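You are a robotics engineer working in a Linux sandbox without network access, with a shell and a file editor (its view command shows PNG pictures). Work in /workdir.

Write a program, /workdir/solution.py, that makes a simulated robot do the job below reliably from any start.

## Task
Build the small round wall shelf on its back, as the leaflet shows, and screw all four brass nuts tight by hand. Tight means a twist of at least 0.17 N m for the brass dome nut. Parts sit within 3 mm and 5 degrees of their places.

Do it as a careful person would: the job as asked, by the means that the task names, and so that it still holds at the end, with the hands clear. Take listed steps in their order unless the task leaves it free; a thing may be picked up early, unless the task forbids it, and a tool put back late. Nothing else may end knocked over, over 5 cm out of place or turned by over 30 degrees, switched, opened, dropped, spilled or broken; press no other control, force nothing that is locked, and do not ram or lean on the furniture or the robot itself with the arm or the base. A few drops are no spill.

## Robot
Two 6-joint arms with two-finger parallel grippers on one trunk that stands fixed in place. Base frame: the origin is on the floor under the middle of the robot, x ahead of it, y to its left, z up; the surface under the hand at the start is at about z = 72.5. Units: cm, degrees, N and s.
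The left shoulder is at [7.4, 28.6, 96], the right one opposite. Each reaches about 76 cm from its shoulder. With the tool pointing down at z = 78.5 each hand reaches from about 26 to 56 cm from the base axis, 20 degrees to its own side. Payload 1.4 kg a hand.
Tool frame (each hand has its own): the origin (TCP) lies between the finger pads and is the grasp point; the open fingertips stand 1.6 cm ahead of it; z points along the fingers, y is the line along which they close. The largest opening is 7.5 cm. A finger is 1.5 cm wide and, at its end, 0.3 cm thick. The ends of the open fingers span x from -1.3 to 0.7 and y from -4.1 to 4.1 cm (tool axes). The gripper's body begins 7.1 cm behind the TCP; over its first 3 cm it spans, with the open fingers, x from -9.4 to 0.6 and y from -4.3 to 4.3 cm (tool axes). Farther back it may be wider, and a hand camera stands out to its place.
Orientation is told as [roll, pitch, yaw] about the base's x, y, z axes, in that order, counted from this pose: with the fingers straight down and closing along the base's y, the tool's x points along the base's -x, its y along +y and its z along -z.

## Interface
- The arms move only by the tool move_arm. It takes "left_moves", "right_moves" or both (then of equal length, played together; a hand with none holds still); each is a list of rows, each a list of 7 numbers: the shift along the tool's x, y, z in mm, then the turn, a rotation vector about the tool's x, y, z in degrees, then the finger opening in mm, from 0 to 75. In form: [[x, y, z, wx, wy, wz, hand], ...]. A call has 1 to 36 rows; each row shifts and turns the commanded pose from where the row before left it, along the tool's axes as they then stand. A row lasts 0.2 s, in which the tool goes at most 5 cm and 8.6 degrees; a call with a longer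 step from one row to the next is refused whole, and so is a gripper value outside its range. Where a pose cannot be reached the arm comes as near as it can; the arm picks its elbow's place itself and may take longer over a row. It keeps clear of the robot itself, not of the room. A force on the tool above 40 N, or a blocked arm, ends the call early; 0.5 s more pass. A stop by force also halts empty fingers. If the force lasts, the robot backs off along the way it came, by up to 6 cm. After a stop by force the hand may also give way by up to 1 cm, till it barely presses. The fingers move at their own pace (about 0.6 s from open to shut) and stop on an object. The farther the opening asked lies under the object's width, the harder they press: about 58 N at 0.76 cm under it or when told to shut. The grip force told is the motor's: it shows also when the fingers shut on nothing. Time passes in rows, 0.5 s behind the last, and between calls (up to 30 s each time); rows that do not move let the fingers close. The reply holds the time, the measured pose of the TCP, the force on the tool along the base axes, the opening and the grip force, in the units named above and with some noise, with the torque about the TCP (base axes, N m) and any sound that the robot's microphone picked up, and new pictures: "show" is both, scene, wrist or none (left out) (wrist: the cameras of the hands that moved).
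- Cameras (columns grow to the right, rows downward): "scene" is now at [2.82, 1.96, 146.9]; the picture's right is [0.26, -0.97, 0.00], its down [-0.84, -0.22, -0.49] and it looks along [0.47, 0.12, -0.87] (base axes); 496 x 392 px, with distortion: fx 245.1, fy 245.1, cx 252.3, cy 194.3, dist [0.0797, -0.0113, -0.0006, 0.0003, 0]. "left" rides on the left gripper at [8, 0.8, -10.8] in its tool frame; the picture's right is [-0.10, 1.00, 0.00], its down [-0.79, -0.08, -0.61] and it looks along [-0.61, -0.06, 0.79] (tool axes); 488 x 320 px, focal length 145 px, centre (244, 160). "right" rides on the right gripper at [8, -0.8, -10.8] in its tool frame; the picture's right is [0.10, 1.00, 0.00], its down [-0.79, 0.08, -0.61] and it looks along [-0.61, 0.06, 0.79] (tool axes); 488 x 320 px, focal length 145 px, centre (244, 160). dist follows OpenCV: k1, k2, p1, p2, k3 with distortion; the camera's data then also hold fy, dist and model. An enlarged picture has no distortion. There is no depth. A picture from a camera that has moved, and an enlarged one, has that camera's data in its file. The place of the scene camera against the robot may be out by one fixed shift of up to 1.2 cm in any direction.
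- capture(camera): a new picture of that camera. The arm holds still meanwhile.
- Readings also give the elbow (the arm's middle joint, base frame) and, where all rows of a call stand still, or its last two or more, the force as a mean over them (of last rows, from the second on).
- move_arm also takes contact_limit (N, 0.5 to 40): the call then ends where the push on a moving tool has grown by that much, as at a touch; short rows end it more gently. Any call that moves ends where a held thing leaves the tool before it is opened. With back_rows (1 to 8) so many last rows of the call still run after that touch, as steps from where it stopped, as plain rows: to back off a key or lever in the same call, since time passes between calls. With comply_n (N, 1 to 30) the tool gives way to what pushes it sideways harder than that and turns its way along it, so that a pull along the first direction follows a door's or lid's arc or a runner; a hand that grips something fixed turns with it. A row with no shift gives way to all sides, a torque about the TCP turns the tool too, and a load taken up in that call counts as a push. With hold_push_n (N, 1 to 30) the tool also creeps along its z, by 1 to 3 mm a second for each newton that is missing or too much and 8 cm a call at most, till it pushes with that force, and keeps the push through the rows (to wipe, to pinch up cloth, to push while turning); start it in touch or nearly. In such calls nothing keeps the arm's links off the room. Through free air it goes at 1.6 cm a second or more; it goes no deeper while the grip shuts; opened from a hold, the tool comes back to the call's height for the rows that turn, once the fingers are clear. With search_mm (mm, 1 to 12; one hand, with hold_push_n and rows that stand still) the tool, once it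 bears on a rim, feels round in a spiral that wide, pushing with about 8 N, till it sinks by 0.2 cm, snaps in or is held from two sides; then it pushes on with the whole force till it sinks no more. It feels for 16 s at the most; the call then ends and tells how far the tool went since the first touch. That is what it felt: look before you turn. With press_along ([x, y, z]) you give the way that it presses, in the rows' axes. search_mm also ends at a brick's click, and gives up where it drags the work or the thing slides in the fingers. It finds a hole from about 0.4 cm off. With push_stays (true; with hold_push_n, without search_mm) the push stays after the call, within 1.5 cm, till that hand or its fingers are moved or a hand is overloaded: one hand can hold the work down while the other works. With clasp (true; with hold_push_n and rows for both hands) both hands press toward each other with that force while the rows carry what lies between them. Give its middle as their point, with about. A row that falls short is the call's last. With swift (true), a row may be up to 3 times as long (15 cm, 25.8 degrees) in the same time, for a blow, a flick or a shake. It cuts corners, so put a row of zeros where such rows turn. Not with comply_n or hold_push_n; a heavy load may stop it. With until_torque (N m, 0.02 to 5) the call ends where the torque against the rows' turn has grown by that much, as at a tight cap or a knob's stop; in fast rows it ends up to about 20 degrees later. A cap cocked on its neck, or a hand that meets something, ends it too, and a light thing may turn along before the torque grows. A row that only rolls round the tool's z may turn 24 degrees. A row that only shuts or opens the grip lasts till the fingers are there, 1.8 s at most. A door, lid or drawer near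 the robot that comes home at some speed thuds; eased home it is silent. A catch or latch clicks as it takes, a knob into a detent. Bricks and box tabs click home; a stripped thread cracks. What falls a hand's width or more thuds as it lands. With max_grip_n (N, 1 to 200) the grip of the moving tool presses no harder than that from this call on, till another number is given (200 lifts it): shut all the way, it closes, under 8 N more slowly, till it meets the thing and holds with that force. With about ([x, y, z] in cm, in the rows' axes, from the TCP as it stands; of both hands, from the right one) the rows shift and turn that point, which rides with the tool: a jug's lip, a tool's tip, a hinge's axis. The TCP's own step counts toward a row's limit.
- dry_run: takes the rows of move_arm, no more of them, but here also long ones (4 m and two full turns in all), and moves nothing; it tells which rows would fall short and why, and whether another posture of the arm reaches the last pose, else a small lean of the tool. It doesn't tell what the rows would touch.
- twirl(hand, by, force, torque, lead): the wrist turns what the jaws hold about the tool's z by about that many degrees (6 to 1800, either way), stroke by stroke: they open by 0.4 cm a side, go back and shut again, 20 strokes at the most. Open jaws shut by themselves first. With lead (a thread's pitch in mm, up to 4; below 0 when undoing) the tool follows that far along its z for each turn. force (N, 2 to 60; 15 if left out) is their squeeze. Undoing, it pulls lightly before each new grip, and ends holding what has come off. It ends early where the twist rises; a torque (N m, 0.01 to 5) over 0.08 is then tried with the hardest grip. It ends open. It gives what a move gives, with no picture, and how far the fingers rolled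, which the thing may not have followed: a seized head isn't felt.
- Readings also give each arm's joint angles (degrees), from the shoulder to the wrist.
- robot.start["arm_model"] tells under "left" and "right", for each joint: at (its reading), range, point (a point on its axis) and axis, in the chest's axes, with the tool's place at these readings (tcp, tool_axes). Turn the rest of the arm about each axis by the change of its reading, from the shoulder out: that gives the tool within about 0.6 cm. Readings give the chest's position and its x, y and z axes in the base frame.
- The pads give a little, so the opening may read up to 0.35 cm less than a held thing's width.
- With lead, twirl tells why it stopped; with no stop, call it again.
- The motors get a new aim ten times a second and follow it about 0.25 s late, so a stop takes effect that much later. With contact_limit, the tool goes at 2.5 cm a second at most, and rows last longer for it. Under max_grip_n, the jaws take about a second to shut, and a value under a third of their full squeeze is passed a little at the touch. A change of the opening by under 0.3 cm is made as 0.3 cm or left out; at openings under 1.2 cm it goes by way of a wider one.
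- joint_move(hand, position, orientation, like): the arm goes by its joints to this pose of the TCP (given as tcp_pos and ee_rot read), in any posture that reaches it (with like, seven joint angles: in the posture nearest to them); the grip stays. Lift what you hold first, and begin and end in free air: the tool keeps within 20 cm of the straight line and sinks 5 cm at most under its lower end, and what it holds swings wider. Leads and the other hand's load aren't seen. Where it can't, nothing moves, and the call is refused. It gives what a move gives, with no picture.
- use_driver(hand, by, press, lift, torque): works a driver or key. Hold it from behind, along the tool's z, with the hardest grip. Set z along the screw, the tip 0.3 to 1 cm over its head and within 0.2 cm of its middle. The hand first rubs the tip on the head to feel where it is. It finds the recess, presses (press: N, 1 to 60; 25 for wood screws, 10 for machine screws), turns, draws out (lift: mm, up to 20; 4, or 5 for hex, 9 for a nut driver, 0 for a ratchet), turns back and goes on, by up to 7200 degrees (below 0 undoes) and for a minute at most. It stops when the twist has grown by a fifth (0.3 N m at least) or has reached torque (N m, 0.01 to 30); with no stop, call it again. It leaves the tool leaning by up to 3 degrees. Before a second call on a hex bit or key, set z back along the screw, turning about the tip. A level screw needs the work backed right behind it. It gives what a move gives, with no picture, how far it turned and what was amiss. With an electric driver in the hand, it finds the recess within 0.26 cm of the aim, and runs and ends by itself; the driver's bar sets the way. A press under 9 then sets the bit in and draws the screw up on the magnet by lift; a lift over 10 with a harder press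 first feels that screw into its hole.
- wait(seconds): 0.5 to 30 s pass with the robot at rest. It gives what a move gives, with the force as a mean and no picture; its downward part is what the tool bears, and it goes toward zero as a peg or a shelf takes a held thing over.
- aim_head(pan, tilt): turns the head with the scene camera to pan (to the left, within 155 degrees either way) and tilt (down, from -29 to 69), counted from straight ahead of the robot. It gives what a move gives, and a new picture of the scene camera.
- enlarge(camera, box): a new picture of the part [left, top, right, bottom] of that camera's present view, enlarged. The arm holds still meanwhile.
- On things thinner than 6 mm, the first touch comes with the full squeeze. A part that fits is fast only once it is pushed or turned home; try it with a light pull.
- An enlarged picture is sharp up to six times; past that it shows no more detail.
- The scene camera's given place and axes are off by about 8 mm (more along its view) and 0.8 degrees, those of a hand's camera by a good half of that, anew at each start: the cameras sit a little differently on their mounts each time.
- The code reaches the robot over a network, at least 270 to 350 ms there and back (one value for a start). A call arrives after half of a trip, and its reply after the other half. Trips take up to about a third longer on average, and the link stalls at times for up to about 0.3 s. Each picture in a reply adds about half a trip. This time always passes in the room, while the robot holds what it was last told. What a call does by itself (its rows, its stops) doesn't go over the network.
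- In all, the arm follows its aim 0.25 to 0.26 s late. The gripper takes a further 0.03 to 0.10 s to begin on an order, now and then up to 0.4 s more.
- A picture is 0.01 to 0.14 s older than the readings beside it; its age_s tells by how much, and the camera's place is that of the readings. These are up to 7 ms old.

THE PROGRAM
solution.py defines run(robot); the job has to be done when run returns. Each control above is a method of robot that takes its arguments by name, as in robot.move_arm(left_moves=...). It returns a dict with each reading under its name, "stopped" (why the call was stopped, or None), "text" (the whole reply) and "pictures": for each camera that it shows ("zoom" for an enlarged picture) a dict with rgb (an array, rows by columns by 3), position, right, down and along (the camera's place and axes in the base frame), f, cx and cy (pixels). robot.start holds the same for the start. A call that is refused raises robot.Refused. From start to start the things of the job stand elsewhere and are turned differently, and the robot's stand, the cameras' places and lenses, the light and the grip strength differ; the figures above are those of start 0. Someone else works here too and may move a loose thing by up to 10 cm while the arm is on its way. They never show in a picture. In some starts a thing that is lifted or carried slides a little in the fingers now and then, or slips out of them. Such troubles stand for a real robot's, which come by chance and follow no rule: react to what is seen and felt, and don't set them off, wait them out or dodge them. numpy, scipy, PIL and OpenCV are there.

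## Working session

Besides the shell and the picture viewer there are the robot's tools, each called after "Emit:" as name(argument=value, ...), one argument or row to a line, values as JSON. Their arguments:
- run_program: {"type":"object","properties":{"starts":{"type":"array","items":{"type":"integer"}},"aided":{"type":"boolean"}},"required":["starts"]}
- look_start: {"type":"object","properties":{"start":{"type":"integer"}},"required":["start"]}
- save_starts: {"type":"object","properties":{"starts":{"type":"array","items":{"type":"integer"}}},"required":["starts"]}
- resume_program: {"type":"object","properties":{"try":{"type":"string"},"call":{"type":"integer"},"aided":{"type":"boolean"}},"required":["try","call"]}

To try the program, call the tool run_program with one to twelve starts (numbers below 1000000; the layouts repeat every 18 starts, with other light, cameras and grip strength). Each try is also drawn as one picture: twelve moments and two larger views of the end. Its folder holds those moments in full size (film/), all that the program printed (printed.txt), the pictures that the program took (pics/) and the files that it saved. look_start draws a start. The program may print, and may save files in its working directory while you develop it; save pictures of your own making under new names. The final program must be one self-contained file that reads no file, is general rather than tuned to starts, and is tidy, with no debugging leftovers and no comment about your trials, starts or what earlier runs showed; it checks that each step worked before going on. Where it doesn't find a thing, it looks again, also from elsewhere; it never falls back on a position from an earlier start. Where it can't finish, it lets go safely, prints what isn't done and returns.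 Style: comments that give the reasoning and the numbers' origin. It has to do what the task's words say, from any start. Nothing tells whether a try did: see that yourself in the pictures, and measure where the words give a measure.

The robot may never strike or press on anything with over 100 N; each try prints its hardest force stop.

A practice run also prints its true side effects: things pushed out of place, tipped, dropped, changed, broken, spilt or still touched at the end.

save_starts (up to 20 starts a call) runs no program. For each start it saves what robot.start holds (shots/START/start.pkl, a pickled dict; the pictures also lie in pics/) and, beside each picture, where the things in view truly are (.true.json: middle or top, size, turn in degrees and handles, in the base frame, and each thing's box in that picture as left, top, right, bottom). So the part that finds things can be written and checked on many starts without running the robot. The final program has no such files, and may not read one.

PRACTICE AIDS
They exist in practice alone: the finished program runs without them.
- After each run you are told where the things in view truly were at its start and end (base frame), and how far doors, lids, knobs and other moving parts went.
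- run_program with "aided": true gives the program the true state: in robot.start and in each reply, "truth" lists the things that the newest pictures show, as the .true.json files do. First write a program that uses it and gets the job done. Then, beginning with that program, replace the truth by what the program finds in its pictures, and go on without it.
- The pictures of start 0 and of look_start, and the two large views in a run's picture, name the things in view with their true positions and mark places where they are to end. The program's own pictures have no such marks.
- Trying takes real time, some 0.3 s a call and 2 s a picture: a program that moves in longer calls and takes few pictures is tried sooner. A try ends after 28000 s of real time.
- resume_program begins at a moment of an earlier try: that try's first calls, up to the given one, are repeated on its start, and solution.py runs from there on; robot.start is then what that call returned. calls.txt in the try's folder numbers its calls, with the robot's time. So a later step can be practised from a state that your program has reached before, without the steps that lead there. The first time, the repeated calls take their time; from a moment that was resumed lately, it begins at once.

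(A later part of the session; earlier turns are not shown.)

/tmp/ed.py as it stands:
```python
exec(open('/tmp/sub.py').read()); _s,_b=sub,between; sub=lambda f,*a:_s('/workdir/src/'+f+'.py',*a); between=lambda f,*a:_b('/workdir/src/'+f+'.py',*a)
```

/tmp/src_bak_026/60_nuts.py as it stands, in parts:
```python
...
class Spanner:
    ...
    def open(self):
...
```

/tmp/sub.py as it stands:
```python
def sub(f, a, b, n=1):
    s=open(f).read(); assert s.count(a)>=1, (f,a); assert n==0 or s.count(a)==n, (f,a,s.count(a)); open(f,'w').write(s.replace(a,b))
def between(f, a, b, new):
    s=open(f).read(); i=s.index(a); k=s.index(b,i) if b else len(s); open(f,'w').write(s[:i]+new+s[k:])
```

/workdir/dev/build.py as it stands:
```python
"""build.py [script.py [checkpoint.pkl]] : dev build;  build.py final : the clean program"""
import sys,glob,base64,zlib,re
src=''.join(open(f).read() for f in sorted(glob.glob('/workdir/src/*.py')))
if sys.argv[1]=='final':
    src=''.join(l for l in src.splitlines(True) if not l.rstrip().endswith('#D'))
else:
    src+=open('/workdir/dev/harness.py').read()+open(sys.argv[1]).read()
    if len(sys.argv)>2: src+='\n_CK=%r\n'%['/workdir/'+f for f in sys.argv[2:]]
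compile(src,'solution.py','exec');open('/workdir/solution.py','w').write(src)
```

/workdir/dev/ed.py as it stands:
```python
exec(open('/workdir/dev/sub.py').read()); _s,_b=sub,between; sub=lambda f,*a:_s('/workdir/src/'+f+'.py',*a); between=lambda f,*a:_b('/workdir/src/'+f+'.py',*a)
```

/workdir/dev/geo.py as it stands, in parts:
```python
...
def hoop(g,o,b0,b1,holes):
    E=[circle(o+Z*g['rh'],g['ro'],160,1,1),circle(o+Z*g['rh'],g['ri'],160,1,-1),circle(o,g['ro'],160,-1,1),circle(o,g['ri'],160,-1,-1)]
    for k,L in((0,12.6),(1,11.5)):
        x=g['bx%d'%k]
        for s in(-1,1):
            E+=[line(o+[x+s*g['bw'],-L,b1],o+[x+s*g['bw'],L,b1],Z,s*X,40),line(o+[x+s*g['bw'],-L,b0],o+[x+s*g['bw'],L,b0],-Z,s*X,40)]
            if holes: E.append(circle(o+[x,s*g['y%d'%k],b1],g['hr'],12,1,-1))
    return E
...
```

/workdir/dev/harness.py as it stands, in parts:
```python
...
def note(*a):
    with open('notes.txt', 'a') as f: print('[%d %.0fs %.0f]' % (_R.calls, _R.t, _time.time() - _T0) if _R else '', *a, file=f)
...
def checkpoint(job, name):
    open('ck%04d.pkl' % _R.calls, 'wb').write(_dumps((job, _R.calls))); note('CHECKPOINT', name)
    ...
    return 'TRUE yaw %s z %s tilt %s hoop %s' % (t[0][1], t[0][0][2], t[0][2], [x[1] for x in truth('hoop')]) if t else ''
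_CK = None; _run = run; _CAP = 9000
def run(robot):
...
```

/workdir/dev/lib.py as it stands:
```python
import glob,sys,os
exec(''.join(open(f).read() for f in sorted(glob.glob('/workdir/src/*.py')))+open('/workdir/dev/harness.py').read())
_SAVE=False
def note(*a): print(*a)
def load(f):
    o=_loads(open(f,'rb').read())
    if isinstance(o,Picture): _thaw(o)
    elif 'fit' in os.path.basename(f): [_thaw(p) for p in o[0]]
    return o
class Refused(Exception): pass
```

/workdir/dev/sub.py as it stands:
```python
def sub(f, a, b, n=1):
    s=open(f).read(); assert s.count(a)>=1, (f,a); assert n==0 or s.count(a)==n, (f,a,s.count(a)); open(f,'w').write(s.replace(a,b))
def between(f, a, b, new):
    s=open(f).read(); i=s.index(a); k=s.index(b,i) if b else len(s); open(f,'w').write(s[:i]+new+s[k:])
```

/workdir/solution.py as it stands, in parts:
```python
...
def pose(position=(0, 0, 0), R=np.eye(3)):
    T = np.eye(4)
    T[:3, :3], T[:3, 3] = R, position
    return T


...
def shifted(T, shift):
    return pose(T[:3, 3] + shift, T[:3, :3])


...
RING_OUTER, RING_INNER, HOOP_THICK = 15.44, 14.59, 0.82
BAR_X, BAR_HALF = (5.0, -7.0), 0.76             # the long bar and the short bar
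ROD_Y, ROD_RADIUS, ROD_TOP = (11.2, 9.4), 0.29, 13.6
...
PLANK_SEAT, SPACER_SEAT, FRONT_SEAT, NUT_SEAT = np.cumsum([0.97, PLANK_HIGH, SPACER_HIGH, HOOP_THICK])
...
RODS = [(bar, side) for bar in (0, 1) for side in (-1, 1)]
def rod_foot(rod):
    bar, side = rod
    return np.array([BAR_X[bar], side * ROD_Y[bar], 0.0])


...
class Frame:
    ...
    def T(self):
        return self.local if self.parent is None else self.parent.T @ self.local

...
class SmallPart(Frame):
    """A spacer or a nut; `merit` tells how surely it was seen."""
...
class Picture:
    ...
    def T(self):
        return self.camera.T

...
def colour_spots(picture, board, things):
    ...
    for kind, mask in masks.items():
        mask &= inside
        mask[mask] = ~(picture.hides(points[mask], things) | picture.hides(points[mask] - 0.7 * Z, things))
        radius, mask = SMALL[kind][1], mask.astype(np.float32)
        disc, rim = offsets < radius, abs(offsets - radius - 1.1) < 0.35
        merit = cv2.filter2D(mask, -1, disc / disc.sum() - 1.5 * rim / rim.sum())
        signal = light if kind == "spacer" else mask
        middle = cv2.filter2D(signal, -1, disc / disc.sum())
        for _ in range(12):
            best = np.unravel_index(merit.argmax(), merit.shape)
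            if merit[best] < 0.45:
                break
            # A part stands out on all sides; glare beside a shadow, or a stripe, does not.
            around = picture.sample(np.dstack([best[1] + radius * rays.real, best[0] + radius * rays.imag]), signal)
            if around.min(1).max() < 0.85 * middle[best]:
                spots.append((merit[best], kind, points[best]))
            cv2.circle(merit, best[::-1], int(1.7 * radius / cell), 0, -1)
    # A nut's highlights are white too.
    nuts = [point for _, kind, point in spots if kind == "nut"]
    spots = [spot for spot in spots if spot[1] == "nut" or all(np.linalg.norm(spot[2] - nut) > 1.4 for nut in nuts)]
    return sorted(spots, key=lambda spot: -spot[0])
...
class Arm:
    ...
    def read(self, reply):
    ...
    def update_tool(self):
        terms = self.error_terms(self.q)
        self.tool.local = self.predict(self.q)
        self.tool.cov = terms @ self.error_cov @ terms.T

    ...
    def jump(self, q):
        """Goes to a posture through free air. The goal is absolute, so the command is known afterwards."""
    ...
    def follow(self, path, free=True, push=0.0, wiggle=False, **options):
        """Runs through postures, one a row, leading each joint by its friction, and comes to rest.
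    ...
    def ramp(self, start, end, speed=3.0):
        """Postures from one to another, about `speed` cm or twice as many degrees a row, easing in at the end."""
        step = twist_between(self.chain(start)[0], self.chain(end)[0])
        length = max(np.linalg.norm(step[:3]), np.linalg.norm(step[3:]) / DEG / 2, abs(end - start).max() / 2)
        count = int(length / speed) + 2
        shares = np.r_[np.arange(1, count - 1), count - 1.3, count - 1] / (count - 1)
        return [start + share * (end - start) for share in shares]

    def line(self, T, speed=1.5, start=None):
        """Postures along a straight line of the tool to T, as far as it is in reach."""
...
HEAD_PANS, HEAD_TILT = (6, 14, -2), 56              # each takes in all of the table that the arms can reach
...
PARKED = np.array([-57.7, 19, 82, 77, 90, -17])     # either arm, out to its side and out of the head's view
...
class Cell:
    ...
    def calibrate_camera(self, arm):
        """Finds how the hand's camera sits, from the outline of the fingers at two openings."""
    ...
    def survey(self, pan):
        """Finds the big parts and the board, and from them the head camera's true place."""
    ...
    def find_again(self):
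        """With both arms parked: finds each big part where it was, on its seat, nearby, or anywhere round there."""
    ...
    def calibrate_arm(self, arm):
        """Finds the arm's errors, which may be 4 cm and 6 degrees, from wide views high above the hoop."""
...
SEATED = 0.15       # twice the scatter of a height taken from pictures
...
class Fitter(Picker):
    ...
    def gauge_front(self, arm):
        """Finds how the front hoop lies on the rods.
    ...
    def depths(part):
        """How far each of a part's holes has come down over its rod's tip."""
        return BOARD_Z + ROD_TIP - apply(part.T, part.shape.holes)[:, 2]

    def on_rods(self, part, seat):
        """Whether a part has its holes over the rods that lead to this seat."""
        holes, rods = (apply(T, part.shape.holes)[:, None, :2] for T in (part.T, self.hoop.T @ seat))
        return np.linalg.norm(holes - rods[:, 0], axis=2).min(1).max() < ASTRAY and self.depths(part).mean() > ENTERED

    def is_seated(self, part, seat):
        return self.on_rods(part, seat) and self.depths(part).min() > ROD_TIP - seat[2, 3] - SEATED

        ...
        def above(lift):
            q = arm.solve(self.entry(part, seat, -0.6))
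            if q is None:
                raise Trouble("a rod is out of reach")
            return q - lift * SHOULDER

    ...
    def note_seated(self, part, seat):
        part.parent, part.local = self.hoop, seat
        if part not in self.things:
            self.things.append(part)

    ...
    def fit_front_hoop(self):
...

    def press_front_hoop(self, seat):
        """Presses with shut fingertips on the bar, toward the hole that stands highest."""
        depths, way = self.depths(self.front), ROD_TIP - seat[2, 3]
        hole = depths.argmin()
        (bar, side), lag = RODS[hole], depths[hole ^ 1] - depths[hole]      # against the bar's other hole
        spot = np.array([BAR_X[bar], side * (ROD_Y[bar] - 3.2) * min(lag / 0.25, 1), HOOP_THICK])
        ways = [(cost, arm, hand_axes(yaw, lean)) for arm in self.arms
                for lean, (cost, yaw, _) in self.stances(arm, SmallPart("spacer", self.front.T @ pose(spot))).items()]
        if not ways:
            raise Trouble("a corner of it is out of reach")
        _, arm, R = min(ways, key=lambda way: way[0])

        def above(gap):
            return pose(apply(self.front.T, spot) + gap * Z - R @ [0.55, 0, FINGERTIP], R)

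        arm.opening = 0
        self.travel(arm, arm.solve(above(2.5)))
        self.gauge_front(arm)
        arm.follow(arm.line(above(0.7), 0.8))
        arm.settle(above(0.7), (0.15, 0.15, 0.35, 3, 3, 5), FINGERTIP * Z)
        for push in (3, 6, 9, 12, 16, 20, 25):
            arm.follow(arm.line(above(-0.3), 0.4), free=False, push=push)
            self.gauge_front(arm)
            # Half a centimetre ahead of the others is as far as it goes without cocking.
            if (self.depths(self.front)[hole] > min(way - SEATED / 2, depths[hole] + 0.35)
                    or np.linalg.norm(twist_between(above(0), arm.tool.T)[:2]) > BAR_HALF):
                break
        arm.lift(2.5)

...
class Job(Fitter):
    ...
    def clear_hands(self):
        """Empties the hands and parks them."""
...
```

```bash
cd /workdir; sed -n 1,38p src/40_cell.py; sed -n 110,225p src/40_cell.py; sed -n '/^class Arm/,/    def chain/p' src/30_arm.py; sed -n '80,200p' dev/harness.py; sed -n '/def fit_spacer/,$p' src/50_job.py | head -40
```

```text
# ---------------------------------------------------------------- knowing where things are

BOARD_Z = TABLE_Z + BOARD_THICK
HEAD_PANS, HEAD_TILT = (6, 14, -2), 56              # each takes in all of the table that the arms can reach
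WORK_CENTRE, WORK_HALF = (44, 10), (27, 55)         # that part of the table
PARKED = np.array([-57.7, 19, 82, 77, 90, -17])     # either arm, out to its side and out of the head's view
SEEN = 0.55                                         # share of a thing's edges that shows it is there
SURELY_SEEN = {"spacer": SEEN, "nut": 0.68}         # the hoops are brass too, so a nut has to show more
PLAINLY_SEEN = 0.82                                 # of a plank, more than its long edges alone make up


def outline_points(*bodies):
    return np.concatenate([apply(body.T, body.shape.edges[::5, 0]) for body in bodies])


def block_points(T, half_x, half_y, height):
    return apply(T, [[x, y, z] for x in (-half_x, half_x) for y in (-half_y, half_y) for z in (0, height)])


class Cell:
    """The robot, its cameras and the things on the table."""

    def __init__(self, robot):
        self.robot = robot
        self.arms = Arm(robot, "left"), Arm(robot, "right")
        self.things = []    # what is known exactly enough to fit pictures to
        self.loose = []     # the small parts that still lie about
        self.failures = []  # places where a small part was not to be had
        self.enough = SEEN  # the share of edges that a look asks for

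    def add(self, shape, T, cov=None, parent=None):
        self.things.append(Frame(T, cov, parent, shape))
        return self.things[-1]

    def photo(self, arm=None, points=None, margin=2.0):
        """A picture by an arm's camera, or the head's, enlarged to these points."""
            found.append((support(result, rods), hoop.T, picture))
        return [item[1:] for item in sorted(found, key=lambda item: -item[0])]

    def find_plank(self, bar, picture, centre, half, yaws):
        """The best fit of one plank standing on edge, clear of the things already known."""
        known = [solid for thing in self.things for solid in thing.solids() if not thing.rides_on(self.board)]
        found = []
        for T in search_level(picture, plank_shape(bar), BOARD_Z, centre, half, yaws, 5):
            plank = Frame(T, spread([0.6, 0.6, 0.02], [0.4, 0.1, 3]), shape=plank_shape(bar))
            if clearance(outline_points(plank), known) > 1:
                found.append((fit([picture], [plank], [plank], self.things)[plank][0], plank))
        return max(found, key=lambda item: item[0], default=(0, None))

    def survey(self, pan):
        """Finds the big parts and the board, and from them the head camera's true place."""
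        self.things = []
        self.head_view = self.robot.aim_head(pan=pan, tilt=HEAD_TILT)["pictures"]["scene"]
        self.head = Frame(camera_pose(self.head_view))
        wide = self.photo()
        (back, back_picture), (front, front_picture) = self.find_hoops(wide)

        # The back hoop lies on the level board: that takes out the camera's errors of height and tilt.
        level = upright([*back[:2, 3], BOARD_Z], heading(back))
        correction = level @ inverse(back)
        self.head.local = correction @ self.head.local
        self.hoop = self.add(hoop_shape(False), level)
        self.rods = {rod: self.add(rod_shape(rod), np.eye(4), parent=self.hoop) for rod in RODS}
        front = correction @ front
        self.front = self.add(hoop_shape(True), upright([*front[:2, 3], BOARD_Z + FRONT_HOOP_REST], heading(front)),
                              spread([0.6, 0.6, 0.3], [0.3, 0.3, 1]))
        fit([front_picture], [self.front], [self.front])

        # The board runs through both hoops; the planks stand on it beyond the back hoop.
        along = unit((self.front.T - level)[:2, 3])
        yaw = np.arctan2(-along[0], along[1]) / DEG
        centre = level[:2, 3] - 27 * along
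        picture = self.photo(points=block_points(upright([*centre, BOARD_Z], yaw), 17, 13, 8), margin=1)
        pictures = [back_picture, front_picture, picture]
        self.board = self.add(board_shape(), upright([*(level[:2, 3] + BOARD_OFFSET * along), BOARD_Z], yaw))
        self.add(blocks_shape(), np.eye(4), parent=self.board)
        self.planks = []
        for bar in (0, 1):
            share, plank = self.find_plank(bar, picture, centre, (12, 16), yaw + 90 + np.arange(-24, 25, 6))
            if share < SEEN:
                raise Trouble("a plank was not found")
            self.things.append(plank)
            self.planks.append(plank)
        # Where each big part belongs on the back hoop.
        self.seats = {plank: pose([x, 0, PLANK_SEAT]) for plank, x in zip(self.planks, BAR_X)}
        self.seats[self.front] = pose(FRONT_SEAT * Z)

        free = [self.hoop, self.front, self.board, *self.planks]
        for frame in free:
            frame.cov = sliding(0.1, 0.3)
        self.head.cov = spread(0.3, 0.3)
        for frame in (self.front, *self.planks):
            frame.cov = spread([0.1, 0.1, 0.03], [0.2, 0.1, 0.3])
        fit(pictures, self.things, [self.head, *free], coarse=False)

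    def find_again(self):
        """With both arms parked: finds each big part where it was, on its seat, nearby, or anywhere round there."""
        for thing, twin in (*itertools.permutations((self.hoop, self.front)), *itertools.permutations(self.planks)):
            if thing.parent is not None:
                continue
            riders = [body for body in self.things if body.rides_on(thing)]
            others = [body for body in self.things if body not in riders]
            centre, yaw, found = thing.T[:2, 3], heading(thing.T), []
            picture = self.photo(points=block_points(pose([*centre, BOARD_Z]), 30, 30, 5), margin=0)
            floors = (BOARD_Z, BOARD_Z + FRONT_HOOP_REST) if thing is self.front else (BOARD_Z,)
            likely = [thing.T] + ([] if thing is self.hoop else [self.hoop.T @ self.seats[thing]])
            searched = (T for reach, swing in ((12, 48), (20, 180)) for z in floors for T in search_level(
                picture, thing.shape, z, centre, (reach, reach), yaw + np.arange(-swing, swing, 4), 5))
            for T in itertools.chain(likely, searched):
                thing.local = T
                thing.cov = spread([0.4, 0.4, 0.3], [1.5, 1.5, 2]) if thing is self.front else sliding(0.4, 2)
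                share = support(fit([picture], riders, [thing], others), riders)
                # The two planks look much alike, and so do the hoops: none may be found where its twin is.
                found.append((share if np.linalg.norm((thing.T - twin.T)[:3, 3]) > 4 else 0, thing.local))
                if found[-1][0] > (PLAINLY_SEEN if thing in self.planks else 0.75):
                    break
            share, thing.local = max(found, key=lambda item: item[0])
            note('AGAIN %.2f' % share, thing.T[:3, 3], heading(thing.T), 'was', centre, yaw)  #D
            if share < SEEN:
                raise Trouble("a big part is not to be found")
            thing.cov = sliding(0.2, 0.5)
            fit([self.photo(points=outline_points(*riders), margin=1)], riders, [thing], others)

    def calibrate_arm(self, arm):
        """Finds the arm's errors, which may be 4 cm and 6 degrees, from wide views high above the hoop."""
        side, found = np.sign(arm.pivots[0, 1]), 0
        for x, y, swing, lean in ((-6, 17, -20, 15), (-3, 11, 15, 35), (-8, 12, 0, 5), (-4, 20, -35, 30)):
            point = apply(self.hoop.T, [x, side * y, 22 - 2 * found])
            posture = arm.solve(pose(point, hand_axes(arm.bearing(point)[0] + side * swing, lean)))
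            if posture is not None:
                self.travel(arm, posture)
                found += self.look(arm, [self.photo(arm)])
            if found == 2:
                return
        if not found:
            raise Trouble(f"the {arm.side} hand's camera does not show the hoops")

    # ---- the small parts that lie about

    def off_board(self, point):
        """How far a point lies beyond the board's edge; below zero, how far inside it."""
        return (abs(apply(inverse(self.board.T), point)[:2]) - BOARD_HALF).max()

    def floor_at(self, point):
        return TABLE_Z if self.off_board(point) > 0 else BOARD_Z

    def note_loose(self, picture, near=None):
        """Brings the list of loose parts up to date with a picture, or with its part within 9 cm of a point."""
        def counts(point):
            return near is None or np.linalg.norm((point - near)[:2]) < 9

        def in_plain_view(part):
class Arm:
    """One arm: its kinematics, what the pictures taught about its errors, and its moves."""

    JOINTS = [0, 1, 3, 4, 5, 6]     # the readings list a seventh joint, which is locked

    def __init__(self, robot, side):
        self.robot, self.side = robot, side
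        start = robot.start
        model, chest = start["arm_model"][side], np.array(start["chest position"])
        self.at, self.limits = np.array(model["at"])[self.JOINTS], np.array(model["range"])[self.JOINTS]
        self.pivots = np.array(model["point"])[self.JOINTS] + chest
        self.axes = unit(np.array(model["axis"])[self.JOINTS])
        self.home = pose(model["tcp"] + chest, Rotation.from_matrix(np.transpose(model["tool_axes"])).as_matrix())
        self.opening, self.held, self.held_width, self.taken_from = 7.5, None, 0.0, None
        self.load = None                                # (weight in N, its middle in the tool's frame)
        self.bias = np.zeros(6)                         # the middle of each dead band, as found
        self.band, self.floor = DEAD_BAND.copy(), PULSE_FLOOR.copy()
        self.q = self.command = self.at
        self.adrift = True                              # whether `command` may differ from the robot's
        self.stopped = ""                               # why the last call was stopped
        count = self.error_terms(self.at).shape[1]
        self.error, self.error_cov = np.zeros(count), np.eye(count)
        self.tool = Frame(self.home)
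        self.read(start)
        self.view = start["pictures"][side]
        mount = inverse(self.read_pose(start)) @ camera_pose(self.view)
        self.camera = Frame(mount, spread(0.45, 0.6), self.tool)
        self.guarded = gripper_points(5.0, mount) * GUARD_WIDTH

    # ---- kinematics

    def chain(self, q):
        def dist(c): return sum(abs(a.q - np.array(robot.start[a.side + '_joint angles'])[a.JOINTS]).sum() for a in c[0].arms)
        job, _R.calls = min((_loads(open(f, 'rb').read(), _R) for f in _CK), key=dist); note('RESUMED %.2f' % dist((job, 0)))
        if 'upgrade' in globals(): upgrade(job)
    try: dev_run(_R, job)
    except Exception: print(_tb.format_exc()); note(_tb.format_exc())
    def fit_spacer(self, rod):
        # An attempt that was broken off may have left one there.
        spacer = self.shows_at("spacer", rod, [SPACER_SEAT]) if rod in self.tried else None
        if spacer is not None:
            return self.note_seated(spacer, pose(rod_foot(rod) + SPACER_SEAT * Z))
        arm, stances = self.stances_at_rod("spacer", rod, SPACER_SEAT)
        lean = self.fetch_for(arm, "spacer", stances)
        self.tried.add(rod)
        seat = self.round_seat(arm, rod, SPACER_SEAT, stances[lean][1], lean)
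        self.put_on_hoop(arm, seat, "spacer", 2 * (SPACER_RADIUS + FINGER_PLAY))
```

Emit:
save_starts(
  starts=[132],
)

```text
shots/132: start.pkl, pics/000_scene.true.json, pics/000_right.true.json, pics/000_left.true.json
```

```bash
cd /workdir; head -20 runs/039_start132/calls.txt | cut -c1-80; ls runs/039_start132/pics | sort -n | head -36 | tr '\n' ' '; cat runs/039_start132/pics/011_*.json | head -c 900; echo; sed -n 36,48p src/40_cell.py; sed -n '/^class Picture/,/def project/p' src/20_vision.py; sed -n '/    def park/,/^$/p;/    def travel/,/^    def /p' src/*.py | head -70
```

```text
1 4.3 s move_arm
2 5.4 s joint_move
3 7.1 s move_arm
4 7.4 s enlarge
5 9.6 s move_arm
6 10.0 s enlarge
7 13.4 s move_arm
8 14.5 s joint_move
9 16.3 s move_arm
10 16.6 s enlarge
11 18.9 s move_arm
12 19.2 s enlarge
13 21.1 s aim_head
14 21.6 s enlarge
15 22.2 s enlarge
16 23.6 s enlarge
17 25.1 s enlarge
18 30.9 s move_arm
19 31.2 s enlarge
20 34.7 s move_arm
000_left.json 000_left.png 000_right.json 000_right.png 000_scene.json 000_scene.png 005_zoom.json 005_zoom.png 007_zoom.json 007_zoom.png 012_zoom.json 012_zoom.png 015_zoom.json 015_zoom.png 016_scene.json 016_scene.png 017_zoom.json 017_zoom.png 018_zoom.json 018_zoom.png 019_zoom.json 019_zoom.png 020_zoom.json 020_zoom.png 023_zoom.json 023_zoom.png 025_zoom.json 025_zoom.png 030_zoom.json 030_zoom.png 032_zoom.json 032_zoom.png 035_zoom.json 035_zoom.png 036_zoom.json 036_zoom.png 

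    def photo(self, arm=None, points=None, margin=2.0):
        """A picture by an arm's camera, or the head's, enlarged to these points."""
        view, camera = (self.head_view, self.head) if arm is None else (arm.view, arm.camera)
        box = [0, 0, *view["rgb"].shape[1::-1]] if points is None else view_box(view, camera.T, points, margin)
        data = self.robot.enlarge(camera="scene" if arm is None else arm.side, box=box)["pictures"]["zoom"]
        blockers = [solid for other in self.arms if other is not arm for solid in other.solids()]
        if arm is None:
            blockers.append(PLATE)
        else:
            blockers += [arm.plate(arm.q), *(placed(solid, arm.tool.T) for solid in gripper_solids(arm.width))]
        return Picture(data, camera, blockers)

class Picture:
    """An undistorted picture; `blockers` are the robot's parts that hide things in it."""

    def __init__(self, data, camera, blockers=()):
        self.image = data["rgb"].astype(np.float32)
        self.size = np.array(self.image.shape[1::-1])
        self.f, self.centre = data["f"], np.array([data["cx"], data["cy"]]) - 0.5
        self.camera, self.blockers, self.only = camera, list(blockers), None

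    @property
    def T(self):
        return self.camera.T

    def project(self, points):
    def travel(self, arm, goal):
        """Goes to a posture, over the top of what is in the way, once the other arm is out of it."""
        if goal is None:
            raise Trouble(f"a place is out of the {arm.side} arm's reach")
        for other in self.arms:
            if goal is not PARKED and (other is not arm or (arm.adrift and arm.held is None)):
                self.park(other)
        # Where the robot stops short of its own body or at a joint's end, a wider way is tried from there.
        for more in (0, 2, 4):
            if arm.follow(self.route(arm, goal, GUARD_ROOM + more)):
                return
            if arm.stopped:
                break
            arm.jump(np.clip(arm.resting(arm.q), arm.limits[:, 0] + 5, arm.limits[:, 1] - 5))
        raise Trouble(f"the {arm.side} arm was stopped on its way")

    def park(self, arm):
    def park(self, arm):
        if abs(arm.q - PARKED).max() > 5:
            self.travel(arm, PARKED)
        if arm.adrift:
            arm.jump(PARKED)
cat: 'runs/039_start132/pics/011_*.json': No such file or directory
```

```bash
cd /workdir; python3 - <<'E'
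exec(open('/workdir/dev/ed.py').read())
sub('50_job','''        for _ in range(12):
            if self.is_seated(self.front, seat):
                return self.note_seated(self.front, seat)
            self.press_front_hoop(seat)
''','''        stalls = 0      # how many presses in a row have gained nothing
        for _ in range(12):
            if self.is_seated(self.front, seat):
                return self.note_seated(self.front, seat)
            before = self.depths(self.front).mean()
            self.press_front_hoop(seat, stalls)
            stalls = 0 if self.depths(self.front).mean() > before + SEATED / 2 else stalls + 1
''')
sub('50_job','''    def press_front_hoop(self, seat):
        """Presses with shut fingertips on the bar, toward the hole that stands highest."""
''','''    def press_front_hoop(self, seat, stalls):
        """Presses with shut fingertips on the bar, toward the hole that stands highest.

        A hole that has caught on its rod does not give to the same press again: after a stall
        the hand wiggles, and every other time it goes to the next highest hole.
        """
''')
sub('50_job','hole = depths.argmin()','hole = depths.argsort()[int(stalls > 0 and stalls % 2 == 0)]')
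sub('50_job','arm.follow(arm.line(above(-0.3), 0.4), free=False, push=push)','arm.follow(arm.line(above(-0.3), 0.4), free=False, push=push, wiggle=stalls > 0)')
E
cat > dev/s4.py <<'E'
import json as _json
from PIL import Image as _Im
class _Tape:
    """recorded survey pictures of the first try"""
    def __init__(s, r): s.r = r; s.files = ['016_scene', '017_zoom', '018_zoom', '019_zoom', '020_zoom']
    def get(s):
        f = '/workdir/runs/039_start132/pics/' + s.files.pop(0); d = _json.load(open(f + '.json'))
        d = {k: (np.array(v) if isinstance(v, list) else v) for k, v in d.items()}
        d['rgb'] = np.array(_Im.open(f + '.png').convert('RGB')); return {'pictures': {'scene': d, 'zoom': d}}
    def aim_head(s, **k): return s.get()
    def enlarge(s, **k): return s.get()
def rebuild(robot):
    now = robot.start; robot.start = _pk.load(open('/workdir/shots/132/start.pkl', 'rb'))
    j = Job(robot)
    for a in j.arms: a.q = PARKED; a.update_tool()
    j.robot = _Tape(robot); j.survey(HEAD_PANS[0]); j.robot = robot
    note('SURVEY', j.hoop.T[:3, 3], j.front.T[:3, 3], [p.T[:3, 3] for p in j.planks])
    return j, now
def dev_run(robot, j):
    if j is None:
        j, now = rebuild(robot)
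        for a in j.arms: a.read(now); a.command = a.q; a.opening = 4.0
        left = j.arms[0]; left.follow(left.line(shifted(left.tool.T, 12 * Z)), free=False)
        for a in j.arms:
            a.follow(a.ramp(a.q, PARKED, 4.0)); a.jump(PARKED); note('CAM', j.calibrate_camera(a))
        for p in j.planks: j.note_seated(p, j.seats[p])
        for rod in RODS: j.note_seated(SmallPart('spacer', np.eye(4)), pose(rod_foot(rod) + SPACER_SEAT * Z))
        j.front.local = j.hoop.T @ shifted(j.seats[j.front], 0.5 * Z)
        j.find_again()
        for a in j.arms[::-1]: j.calibrate_arm(a)
        j.gauge_front(left)
        j.done = 8; checkpoint(j, 'rebuilt')
    note('DEPTHS', j.depths(j.front), j.on_rods(j.front, j.seats[j.front]))
    assert j.on_rods(j.front, j.seats[j.front])
    j.fit_front_hoop(); note('SEATED', j.depths(j.front)); j.clear_hands(); print('seated', j.depths(j.front))
E
python3 dev/build.py dev/s4.py; grep -n "_CAP = " solution.py; sed -i 's/_CAP = 9000/_CAP = 700/' solution.py
mkdir -p /tmp/t4; cd /tmp/t4; timeout 200 python3 - <<'E'
import sys,pickle,types
g={'__name__':'sol'}; exec(open('/workdir/solution.py').read(),g); g['_SAVE']=False; g['Cell'].photo=g['_photo']
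r=types.SimpleNamespace(start={},Refused=KeyError)
j,_=g['rebuild'](r); print(open('notes.txt').read())
E
```

```text
2547:_CK = None; _run = run; _CAP = 9000
 SURVEY [50.8   9.06 73.4 ] [50.57 43.11 75.12] [array([ 50.99, -18.5 ,  73.41]), array([ 50.96, -12.02,  73.4 ])]
```

Emit:
resume_program(
  try="runs/039_start132",
  call=488,
)

```text
start 132: the program ran to its end; ended at 822 s after 0 calls; force stops 0; side effects: none; picture: runs/041_start132/film.png
truly, at the start (base frame, cm): front hoop middle [50.5, 43.0, 75.6], turned -90.0 degrees; long drilled plank middle [50.5, -18.5, 78.4], turned 180.0 degrees; short drilled plank middle [50.5, -12.0, 78.4], turned 180.0 degrees; white spacer middle [32.3, -19.4, 73.0], turned -117.0 degrees; white spacer middle [54.8, -25.6, 73.9], turned 13.0 degrees; white spacer middle [39.7, -21.5, 73.9], turned 92.0 degrees; white spacer middle [64.6, -23.9, 73.9], turned 63.0 degrees; brass dome nut middle [34.0, -29.2, 74.2], turned 14.0 degrees; brass dome nut middle [47.2, -25.4, 74.2], turned 84.0 degrees; brass dome nut middle [54.0, -30.5, 74.2], turned 90.0 degrees; brass dome nut middle [61.0, -30.5, 74.2], turned 90.0 degrees; back hoop middle [50.5, 9.0, 80.2], turned -90.0 degrees; hoop shelf job board middle [50.5, 13.0, 74.0], turned -90.0 degrees
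truly, at the end (base frame, cm): front hoop middle [50.5, 9.0, 86.2], turned -90.0 degrees; long drilled plank middle [55.5, 8.9, 79.3], turned -90.0 degrees; short drilled plank middle [43.5, 9.0, 79.3], turned -90.0 degrees; white spacer middle [55.5, 20.1, 84.8], turned -51.0 degrees; brass dome nut middle [34.0, -29.2, 74.2], turned 14.0 degrees; brass dome nut middle [47.2, -25.4, 74.2], turned 84.0 degrees; brass dome nut middle [54.0, -30.5, 74.2], turned 90.0 degrees; brass dome nut middle [61.0, -30.5, 74.2], turned 90.0 degrees; back hoop middle [50.5, 9.0, 80.2], turned -90.0 degrees; hoop shelf job board middle [50.5, 13.0, 74.0], turned -90.0 degrees; orange t-shirt middle [81.8, 2.4, 75.7], its own corners (two of the hem, then the upper outer ends) [[73.9, 2.0, 72.6], [81.1, 2.8, 72.6], [86.7, -7.4, 72.6], [76.3, 10.1, 72.6]], the middle of its top edge [90.2, 0.2, 73.0], 21% lying open
Traceback (most recent call last):
  File "solution.py", line 2555, in run
    try: dev_run(_R, job)
         ~~~~~~~^^^^^^^^^
  File "solution.py", line 2579, in dev_run
    left = j.arms[0]; left.follow(left.line(shifted(left.tool.T, 12 * Z)), free=False)
                      ~~~~~~~~~~~^^^^^^^^^^^^^^^^^^^^^^^^^^^^^^^^^^^^^^^^^^^^^^^^^^^^^
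  File "solution.py", line 993, in follow
    done = self.play(commands + commands[-1:] * 3 + [self.resting(path[-1])], **options)
  File "solution.py", line 954, in play
    reply = self.robot.move_arm(**{self.side + "_moves": rows[first:first + 36]}, **options)
  File "solution.py", line 2514, in g
    if _time.time() - _T0 > _CAP: raise RuntimeError('dev time cap')
                                  ^^^^^^^^^^^^^^^^^^^^^^^^^^^^^^^^^^
RuntimeError: dev time cap
```

```bash
cd /workdir; sed -i 's/^def dev_run(robot, j):$/def dev_run(robot, j):\n    global _T0; _T0 = _time.time()/' dev/s4.py; python3 dev/build.py dev/s4.py; sed -i 's/_CAP = 9000/_CAP = 600/' solution.py; tail -22 solution.py | head -6
```

```text
    for a in j.arms: a.q = PARKED; a.update_tool()
    j.robot = _Tape(robot); j.survey(HEAD_PANS[0]); j.robot = robot
    note('SURVEY', j.hoop.T[:3, 3], j.front.T[:3, 3], [p.T[:3, 3] for p in j.planks])
    return j, now
def dev_run(robot, j):
    global _T0; _T0 = _time.time()
```

Emit:
resume_program(
  try="runs/039_start132",
  call=488,
)

```text
start 132: the program ran to its end; ended at 1049 s after 99 calls; force stops 0; side effects: none; picture: runs/042_start132/film.png
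truly, at the start (base frame, cm): front hoop middle [50.5, 43.0, 75.6], turned -90.0 degrees; long drilled plank middle [50.5, -18.5, 78.4], turned 180.0 degrees; short drilled plank middle [50.5, -12.0, 78.4], turned 180.0 degrees; white spacer middle [32.3, -19.4, 73.0], turned -117.0 degrees; white spacer middle [54.8, -25.6, 73.9], turned 13.0 degrees; white spacer middle [39.7, -21.5, 73.9], turned 92.0 degrees; white spacer middle [64.6, -23.9, 73.9], turned 63.0 degrees; brass dome nut middle [34.0, -29.2, 74.2], turned 14.0 degrees; brass dome nut middle [47.2, -25.4, 74.2], turned 84.0 degrees; brass dome nut middle [54.0, -30.5, 74.2], turned 90.0 degrees; brass dome nut middle [61.0, -30.5, 74.2], turned 90.0 degrees; back hoop middle [50.5, 9.0, 80.2], turned -90.0 degrees; hoop shelf job board middle [50.5, 13.0, 74.0], turned -90.0 degrees
truly, at the end (base frame, cm): front hoop middle [50.6, 8.9, 85.7], turned -90.0 degrees; long drilled plank middle [55.5, 8.9, 79.3], turned -90.0 degrees; short drilled plank middle [43.6, 9.0, 79.3], turned -90.0 degrees; white spacer middle [55.6, 20.1, 84.8], turned -51.0 degrees; white spacer middle [55.5, -2.3, 84.8], turned 38.0 degrees; white spacer middle [43.6, -0.5, 84.8], turned 114.0 degrees; white spacer middle [43.6, 18.4, 84.8], turned 129.0 degrees; brass dome nut middle [34.1, -29.2, 74.2], turned 14.0 degrees; brass dome nut middle [47.3, -25.4, 74.2], turned 84.0 degrees; brass dome nut middle [54.1, -30.5, 74.2], turned 90.0 degrees; brass dome nut middle [61.1, -30.5, 74.2], turned 90.0 degrees
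seated [1.74 1.74 1.74 1.74]
```

```bash
cd /workdir; grep -E "DEPTHS|PRESS|SEATED|CAM|AGAIN|CHECKPOINT|STOPPED" runs/042_start132/notes.txt | cut -c1-150; grep -E "wrist_force" runs/042_start132/calls.log | tail -70 | awk '{print}' | cut -c1-100 | grep left | tail -40
```

```text
[7 840s 15] CAM True
[13 848s 21] CAM True
[14 848s 22] AGAIN 0.92 [50.74  8.99 73.4 ] 0.15564640079620307 was [50.8   9.06] 0.4464258549454763
[16 848s 24] AGAIN 0.96 [50.81  9.05 85.79] -0.17681190896595453 was [50.8   9.06] 0.4464258549454763
[28 877s 47] CHECKPOINT rebuilt
[28 877s 47] DEPTHS [1.36 0.84 1.7  1.26] True
[28 877s 48] PRESS left [5.   8.   0.82] [ 0.41 -0.11 -0.91]
[35 893s 67] PRESSED 3 [1.37 0.83 1.7  1.24] tip [-0.23 -0.07  0.16]
[38 898s 82] PRESSED 6 [1.36 0.82 1.69 1.23] tip [-0.08 -0.09  0.16]
[41 904s 98] PRESSED 9 [1.37 0.81 1.69 1.23] tip [-0.06 -0.09  0.17]
[44 909s 115] PRESSED 12 [1.37 0.81 1.68 1.22] tip [-0.04 -0.09  0.17]
[47 914s 130] PRESSED 16 [1.36 0.8  1.68 1.21] tip [-0.01 -0.08  0.17]
[50 920s 147] PRESSED 20 [1.37 0.8  1.68 1.2 ] tip [-0.   -0.08  0.18]
[53 926s 160] PRESSED 25 [1.37 0.8  1.68 1.2 ] tip [ 0.03 -0.09  0.17]
[54 931s 169] PRESS left [5.   8.   0.82] [ 0.41 -0.11 -0.91]
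[61 945s 193] PRESSED 3 [1.39 0.81 1.69 1.2 ] tip [-0.33  0.06  0.17]
[64 953s 213] PRESSED 6 [1.39 0.8  1.68 1.19] tip [-0.09  0.01  0.17]
[67 961s 235] PRESSED 9 [1.38 0.79 1.67 1.17] tip [-0.05  0.01  0.18]
[70 969s 257] PRESSED 12 [1.38 0.81 1.67 1.19] tip [-0.04 -0.01  0.17]
[73 977s 277] PRESSED 16 [1.39 0.79 1.67 1.17] tip [0.01 0.01 0.18]
[76 985s 301] PRESSED 20 [1.4  0.81 1.68 1.19] tip [-0.01 -0.01  0.16]
[79 994s 324] PRESSED 25 [1.41 0.79 1.69 1.17] tip [0.03 0.01 0.17]
[80 999s 333] PRESS left [-7.    6.2   0.82] [ 0.32 -0.12 -0.94]
[87 1015s 358] PRESSED 3 [1.01 0.93 1.68 1.61] tip [-0.28  0.21  0.15]
[88 1020s 366] PRESS left [5.   2.61 0.82] [ 0.47 -0.17 -0.87]
[96 1036s 394] PRESSED 3 [1.7  1.68 1.67 1.66] tip [-0.03  0.04  0.16]
[97 1041s 396] SEATED [1.74 1.74 1.74 1.74]
left_wrist_force: [3.0, 3.7, 0.8]
left_wrist_force: [2.7, 3.7, 0.6]
left_wrist_force: [-0.8, -0.7, -0.8]
left_wrist_force: [2.1, -0.3, 0.6]
left_wrist_force: [-1.1, -0.1, -0.8]
left_wrist_force: [0.0, -1.8, -0.7]
left_wrist_force: [-2.3, -0.1, 3.4]
left_wrist_force: [-2.7, -0.3, 3.6]
left_wrist_force: [-4.7, 0.8, 2.1]
left_wrist_force: [-4.3, 1.1, 2.8]
left_wrist_force: [1.9, -0.5, 4.6]
left_wrist_force: [-6.9, 2.1, -0.9]
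left_wrist_force: [-4.3, 1.3, 0.9]
left_wrist_force: [6.9, -2.2, 1.6]
left_wrist_force: [-2.1, -0.5, -1.8]
left_wrist_force: [-5.7, 1.4, -1.3]
left_wrist_force: [1.8, -0.3, 3.1]
left_wrist_force: [-3.5, 0.6, 1.7]
left_wrist_force: [-2.2, 0.9, 0.7]
left_wrist_force: [-6.6, 1.4, -0.3]
left_wrist_force: [2.9, -0.1, 3.2]
left_wrist_force: [1.5, -1.3, 3.6]
left_wrist_force: [-3.5, 1.0, 2.1]
left_wrist_force: [3.3, -1.0, -0.1]
left_wrist_force: [1.9, -0.5, -0.8]
left_wrist_force: [3.8, -1.3, 0.4]
left_wrist_force: [1.0, 0.4, 1.4]
left_wrist_force: [0.2, 0.4, 0.4]
left_wrist_force: [-3.4, 2.4, -1.0]
left_wrist_force: [3.1, -0.7, 1.4]
left_wrist_force: [0.5, -0.5, -0.8]
left_wrist_force: [-6.3, 1.9, -1.8]
left_wrist_force: [-2.0, 0.2, -1.6]
left_wrist_force: [-3.4, 1.7, -1.2]
left_wrist_force: [0.2, 0.2, 1.1]
```

```bash
cd /workdir; python3 - <<'E'
exec(open('/workdir/dev/ed.py').read())
sub('50_job','''        A hole that has caught on its rod does not give to the same press again: after a stall
        the hand wiggles, and every other time it goes to the next highest hole.
''','''        A hole that has caught on its rod's step is only held faster by a press over it. So each
        stall sends the hand to the next highest hole, which rocks the hoop off the step.
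''')
sub('50_job','hole = depths.argsort()[int(stalls > 0 and stalls % 2 == 0)]','hole = depths.argsort()[stalls % len(RODS)]')
sub('50_job',', push=push, wiggle=stalls > 0)',', push=push)')
E
python3 dev/build.py final; cp solution.py dev/final_043.py; diff dev/final_039.py dev/final_043.py; awk 'length>120' solution.py | wc -l
for s in 130 131 132 133 134 135 136 137 138 139 140 141; do echo $s $(stat -c %y runs/039_start$s/pics/005_zoom.png runs/039_start$s/film.png 2>/dev/null | cut -c12-19); done; nproc; ls runs/042_start132/*.pkl | grep ck
python3 dev/build.py dev/s4.py runs/042_start132/ck0028.pkl; sed -i 's/_CAP = 9000/_CAP = 400/' solution.py; head -30 runs/042_start132/calls.txt | tail -4; wc -l runs/042_start132/calls.txt
```

```text
2007a2008
>         stalls = 0      # how many presses in a row have gained nothing
2011c2012,2014
<             self.press_front_hoop(seat)
---
>             before = self.depths(self.front).mean()
>             self.press_front_hoop(seat, stalls)
>             stalls = 0 if self.depths(self.front).mean() > before + SEATED / 2 else stalls + 1
2038,2039c2041,2046
<     def press_front_hoop(self, seat):
<         """Presses with shut fingertips on the bar, toward the hole that stands highest."""
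---
>     def press_front_hoop(self, seat, stalls):
>         """Presses with shut fingertips on the bar, toward the hole that stands highest.
> 
>         A hole that has caught on its rod's step is only held faster by a press over it. So each
>         stall sends the hand to the next highest hole, which rocks the hoop off the step.
>         """
2041c2048
<         hole = depths.argmin()
---
>         hole = depths.argsort()[stalls % len(RODS)]
0
130 00:00:00 00:00:00
131 00:00:00 00:00:00
132 00:00:00 00:00:00
133 00:00:00 00:00:00
134 00:00:00 00:00:00
135 00:00:00 00:00:00
136 00:00:00 00:00:00
137 00:00:00 00:00:00
138 00:00:00 00:00:00
139 00:00:00 00:00:00
140 00:00:00 00:00:00
141 00:00:00 00:00:00
2
runs/042_start132/ck0028.pkl
27 56.9 s move_arm
28 57.2 s enlarge
29 57.7 s enlarge
30 63.5 s move_arm
587 runs/042_start132/calls.txt
```

```bash
cd /workdir; python3 - <<'E'
exec(open('/workdir/dev/ed.py').read())
sub('50_job','''        spot = np.array([BAR_X[bar], side * (ROD_Y[bar] - 3.2) * min(lag / 0.25, 1), HOOP_THICK])
''','''        spot = np.array([BAR_X[bar], side * (ROD_Y[bar] - 3.2) * (1 if stalls else min(lag / 0.25, 1)), HOOP_THICK])
''')
s=open('dev/s4.py').read()
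s=s.replace("j.fit_front_hoop(); note('SEATED', j.depths(j.front)); j.clear_hands()","j.fit_front_hoop(); note('SEATED', j.depths(j.front))\n    for k in (2, 3): j.press_front_hoop(j.seats[j.front], k)\n    j.clear_hands()")
open('dev/s4.py','w').write(s)
E
python3 dev/build.py final; cp solution.py dev/final_043.py; awk 'length>120' solution.py | wc -l; python3 dev/build.py dev/s4.py; sed -i 's/_CAP = 9000/_CAP = 600/' solution.py; tail -5 solution.py
```

```text
0
    note('DEPTHS', j.depths(j.front), j.on_rods(j.front, j.seats[j.front]))
    assert j.on_rods(j.front, j.seats[j.front])
    j.fit_front_hoop(); note('SEATED', j.depths(j.front))
    for k in (2, 3): j.press_front_hoop(j.seats[j.front], k)
    j.clear_hands(); print('seated', j.depths(j.front))
```

Emit:
resume_program(
  try="runs/039_start132",
  call=488,
)

```text
start 132: the program ran to its end; ended at 1045 s after 107 calls; force stops 0; side effects: none; picture: runs/043_start132/film.png
truly, at the start (base frame, cm): front hoop middle [50.5, 43.0, 75.6], turned -90.0 degrees; long drilled plank middle [50.5, -18.5, 78.4], turned 180.0 degrees; short drilled plank middle [50.5, -12.0, 78.4], turned 180.0 degrees; white spacer middle [32.3, -19.4, 73.0], turned -117.0 degrees; white spacer middle [54.8, -25.6, 73.9], turned 13.0 degrees; white spacer middle [39.7, -21.5, 73.9], turned 92.0 degrees; white spacer middle [64.6, -23.9, 73.9], turned 63.0 degrees; brass dome nut middle [34.0, -29.2, 74.2], turned 14.0 degrees; brass dome nut middle [47.2, -25.4, 74.2], turned 84.0 degrees; brass dome nut middle [54.0, -30.5, 74.2], turned 90.0 degrees; brass dome nut middle [61.0, -30.5, 74.2], turned 90.0 degrees; back hoop middle [50.5, 9.0, 80.2], turned -90.0 degrees; hoop shelf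 job board middle [50.5, 13.0, 74.0], turned -90.0 degrees
truly, at the end (base frame, cm): front hoop middle [50.5, 8.9, 85.7], turned -91.0 degrees; long drilled plank middle [55.5, 8.9, 79.3], turned -90.0 degrees; short drilled plank middle [43.6, 9.0, 79.3], turned -90.0 degrees; white spacer middle [55.6, 20.1, 84.8], turned -51.0 degrees; white spacer middle [55.4, -2.3, 84.8], turned 38.0 degrees; white spacer middle [43.6, -0.4, 84.8], turned 114.0 degrees; white spacer middle [43.6, 18.4, 84.8], turned 129.0 degrees; brass dome nut middle [34.1, -29.2, 74.2], turned 14.0 degrees; brass dome nut middle [47.3, -25.4, 74.2], turned 84.0 degrees; brass dome nut middle [54.1, -30.5, 74.2], turned 90.0 degrees; brass dome nut middle [61.1, -30.5, 74.2], turned 90.0 degrees
seated [1.74 1.75 1.73 1.74]
```

```bash
cd /workdir; python3 dev/build.py final; cmp solution.py dev/final_043.py && echo final; rm -rf dev/src_043; cp -r src dev/src_043; grep -E "DEPTHS|PRESS|SEATED|STOPPED" runs/043_start132/notes.txt | cut -c1-120; diff dev/final_039.py solution.py; grep -nE "#D|note\(|checkpoint|_CK|pickle|open\(|truth|imwrite" solution.py; grep -nE "^(import|from) " solution.py; awk 'length>120' solution.py | wc -l; python3 -B -c "
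import importlib.util
s=importlib.util.spec_from_file_location('s','/workdir/solution.py');m=importlib.util.module_from_spec(s);s.loader.exec_module(m);print(m.run)"; head -30 dev/mock.py | cut -c1-160
```

```text
final
[28 876s 42] DEPTHS [1.36 0.85 1.7  1.27] True
[28 876s 44] PRESS left [5.   8.   0.82] [ 0.41 -0.11 -0.91]
[35 892s 61] PRESSED 3 [1.36 0.81 1.69 1.22] tip [-0.14 -0.02  0.17]
[38 897s 75] PRESSED 6 [1.36 0.81 1.67 1.21] tip [-0.   -0.04  0.17]
[41 902s 91] PRESSED 9 [1.36 0.81 1.68 1.22] tip [ 0.   -0.04  0.17]
[44 908s 106] PRESSED 12 [1.36 0.81 1.67 1.21] tip [ 0.03 -0.05  0.17]
[47 913s 119] PRESSED 16 [1.36 0.8  1.67 1.2 ] tip [ 0.07 -0.05  0.17]
[50 918s 134] PRESSED 20 [1.37 0.8  1.68 1.21] tip [ 0.07 -0.05  0.17]
[53 924s 146] PRESSED 25 [1.38 0.81 1.69 1.21] tip [ 0.1  -0.07  0.17]
[54 929s 155] PRESS left [-7.    6.2   0.82] [ 0.32 -0.12 -0.94]
[61 941s 172] PRESSED 3 [1.28 0.82 1.69 1.3 ] tip [-0.09  0.09  0.17]
[64 946s 190] PRESSED 6 [0.97 0.99 1.68 1.7 ] tip [-0.11  0.1   0.16]
[65 952s 198] PRESS left [-7.   -6.2   0.82] [ 0.28 -0.2  -0.94]
[72 965s 216] PRESSED 3 [0.94 0.85 1.66 1.58] tip [-0.14  0.09  0.18]
[73 970s 227] PRESS left [-7.   -6.2   0.82] [ 0.28 -0.2  -0.94]
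[80 982s 245] PRESSED 3 [0.98 0.88 1.67 1.58] tip [-0.31  0.22  0.17]
[81 988s 258] PRESS left [5.   8.   0.82] [ 0.41 -0.11 -0.91]
[88 1000s 277] PRESSED 3 [1.73 1.74 1.73 1.73] tip [-0.2   0.12  0.17]
[89 1005s 279] SEATED [1.73 1.73 1.73 1.73]
[89 1005s 281] PRESS left [5.   8.   0.82] [ 0.41 -0.11 -0.91]
[96 1016s 301] PRESSED 3 [1.73 1.75 1.72 1.74] tip [-0.18  0.11  0.16]
[97 1021s 316] PRESS left [5.   8.   0.82] [ 0.41 -0.11 -0.91]
[104 1032s 336] PRESSED 3 [1.74 1.75 1.73 1.74] tip [-0.19  0.09  0.17]
2007a2008
>         stalls = 0      # how many presses in a row have gained nothing
2011c2012,2014
<             self.press_front_hoop(seat)
---
>             before = self.depths(self.front).mean()
>             self.press_front_hoop(seat, stalls)
>             stalls = 0 if self.depths(self.front).mean() > before + SEATED / 2 else stalls + 1
2038,2039c2041,2046
<     def press_front_hoop(self, seat):
<         """Presses with shut fingertips on the bar, toward the hole that stands highest."""
---
>     def press_front_hoop(self, seat, stalls):
>         """Presses with shut fingertips on the bar, toward the hole that stands highest.
> 
>         A hole that has caught on its rod's step is only held faster by a press over it. So each
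>         stall sends the hand to the next highest hole, which rocks the hoop off the step.
>         """
2041c2048
<         hole = depths.argmin()
---
>         hole = depths.argsort()[stalls % len(RODS)]
2043c2050
<         spot = np.array([BAR_X[bar], side * (ROD_Y[bar] - 3.2) * min(lag / 0.25, 1), HOOP_THICK])
---
>         spot = np.array([BAR_X[bar], side * (ROD_Y[bar] - 3.2) * (1 if stalls else min(lag / 0.25, 1)), HOOP_THICK])
11:import itertools
13:import cv2
14:import numpy as np
15:from scipy.linalg import block_diag
16:from scipy.spatial.transform import Rotation
0
<function run at 0x7fb341ba47c0>
"""mock.py RUNDIR : the whole job with ideal joints and no pictures"""
exec(open('/workdir/dev/lib.py').read())
import json,time,faulthandler; faulthandler.dump_traceback_later(int(os.environ.get("TO",400)),exit=True)
import pickle
lay=int(sys.argv[1])%18; seed=int(sys.argv[1])//18
class R:
    class Refused(Exception): pass
    start=pickle.load(open('/workdir/shots/%d/start.pkl'%lay,'rb'))
j=Job(R()); TH={}
for f in glob.glob('/workdir/shots/%d/pics/*.true.json'%lay):
    for x in json.load(open(f))['things']: TH[x['name']]=x
xc,yc=TH['back hoop']['centre'][:2]
j.hoop=j.add(hoop_shape(False),pose([xc,yc,BOARD_Z]),sliding(.1,.1))
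j.head=Frame(camera_pose(R.start['pictures']['scene']))
j.rods={rod: j.add(rod_shape(rod),np.eye(4),parent=j.hoop) for rod in RODS}
j.front=j.add(hoop_shape(True),pose([xc,yc+34,BOARD_Z+FRONT_HOOP_REST]),sliding(.1,.1))
j.board=j.add(board_shape(),pose([xc,yc+4,BOARD_Z])); j.add(blocks_shape(),np.eye(4),parent=j.board)
j.planks=[j.add(plank_shape(b),upright([xc,yc-dy,BOARD_Z],90),sliding(.1,.1)) for b,dy in ((0,27.5),(1,21))]
j.seats={p:pose([x,0,PLANK_SEAT]) for p,x in zip(j.planks,BAR_X)}; j.seats[j.front]=pose(FRONT_SEAT*Z)
for a in j.arms:
    if seed: a.error=0.8*np.random.default_rng(int(sys.argv[1])+len(a.side)).standard_normal(len(a.error))
    a.q=a.command=PARKED; a.adrift=False; a.update_tool()
V=sys.argv[2].split(',') if len(sys.argv)>2 else ['direct','relay','TROUBLE','stances','PRESS ','grip ']
def note(*a):
    if any((str(a[0])+' ').startswith(v) for v in V): print('  ',*a)
def checkpoint(j,n): print(n,'%.0fs'%(time.time()-T0))
T0=time.time()
parts={}
for f in glob.glob('/workdir/shots/%d/pics/*.true.json'%lay):
    for x in json.load(open(f))['things']:
```

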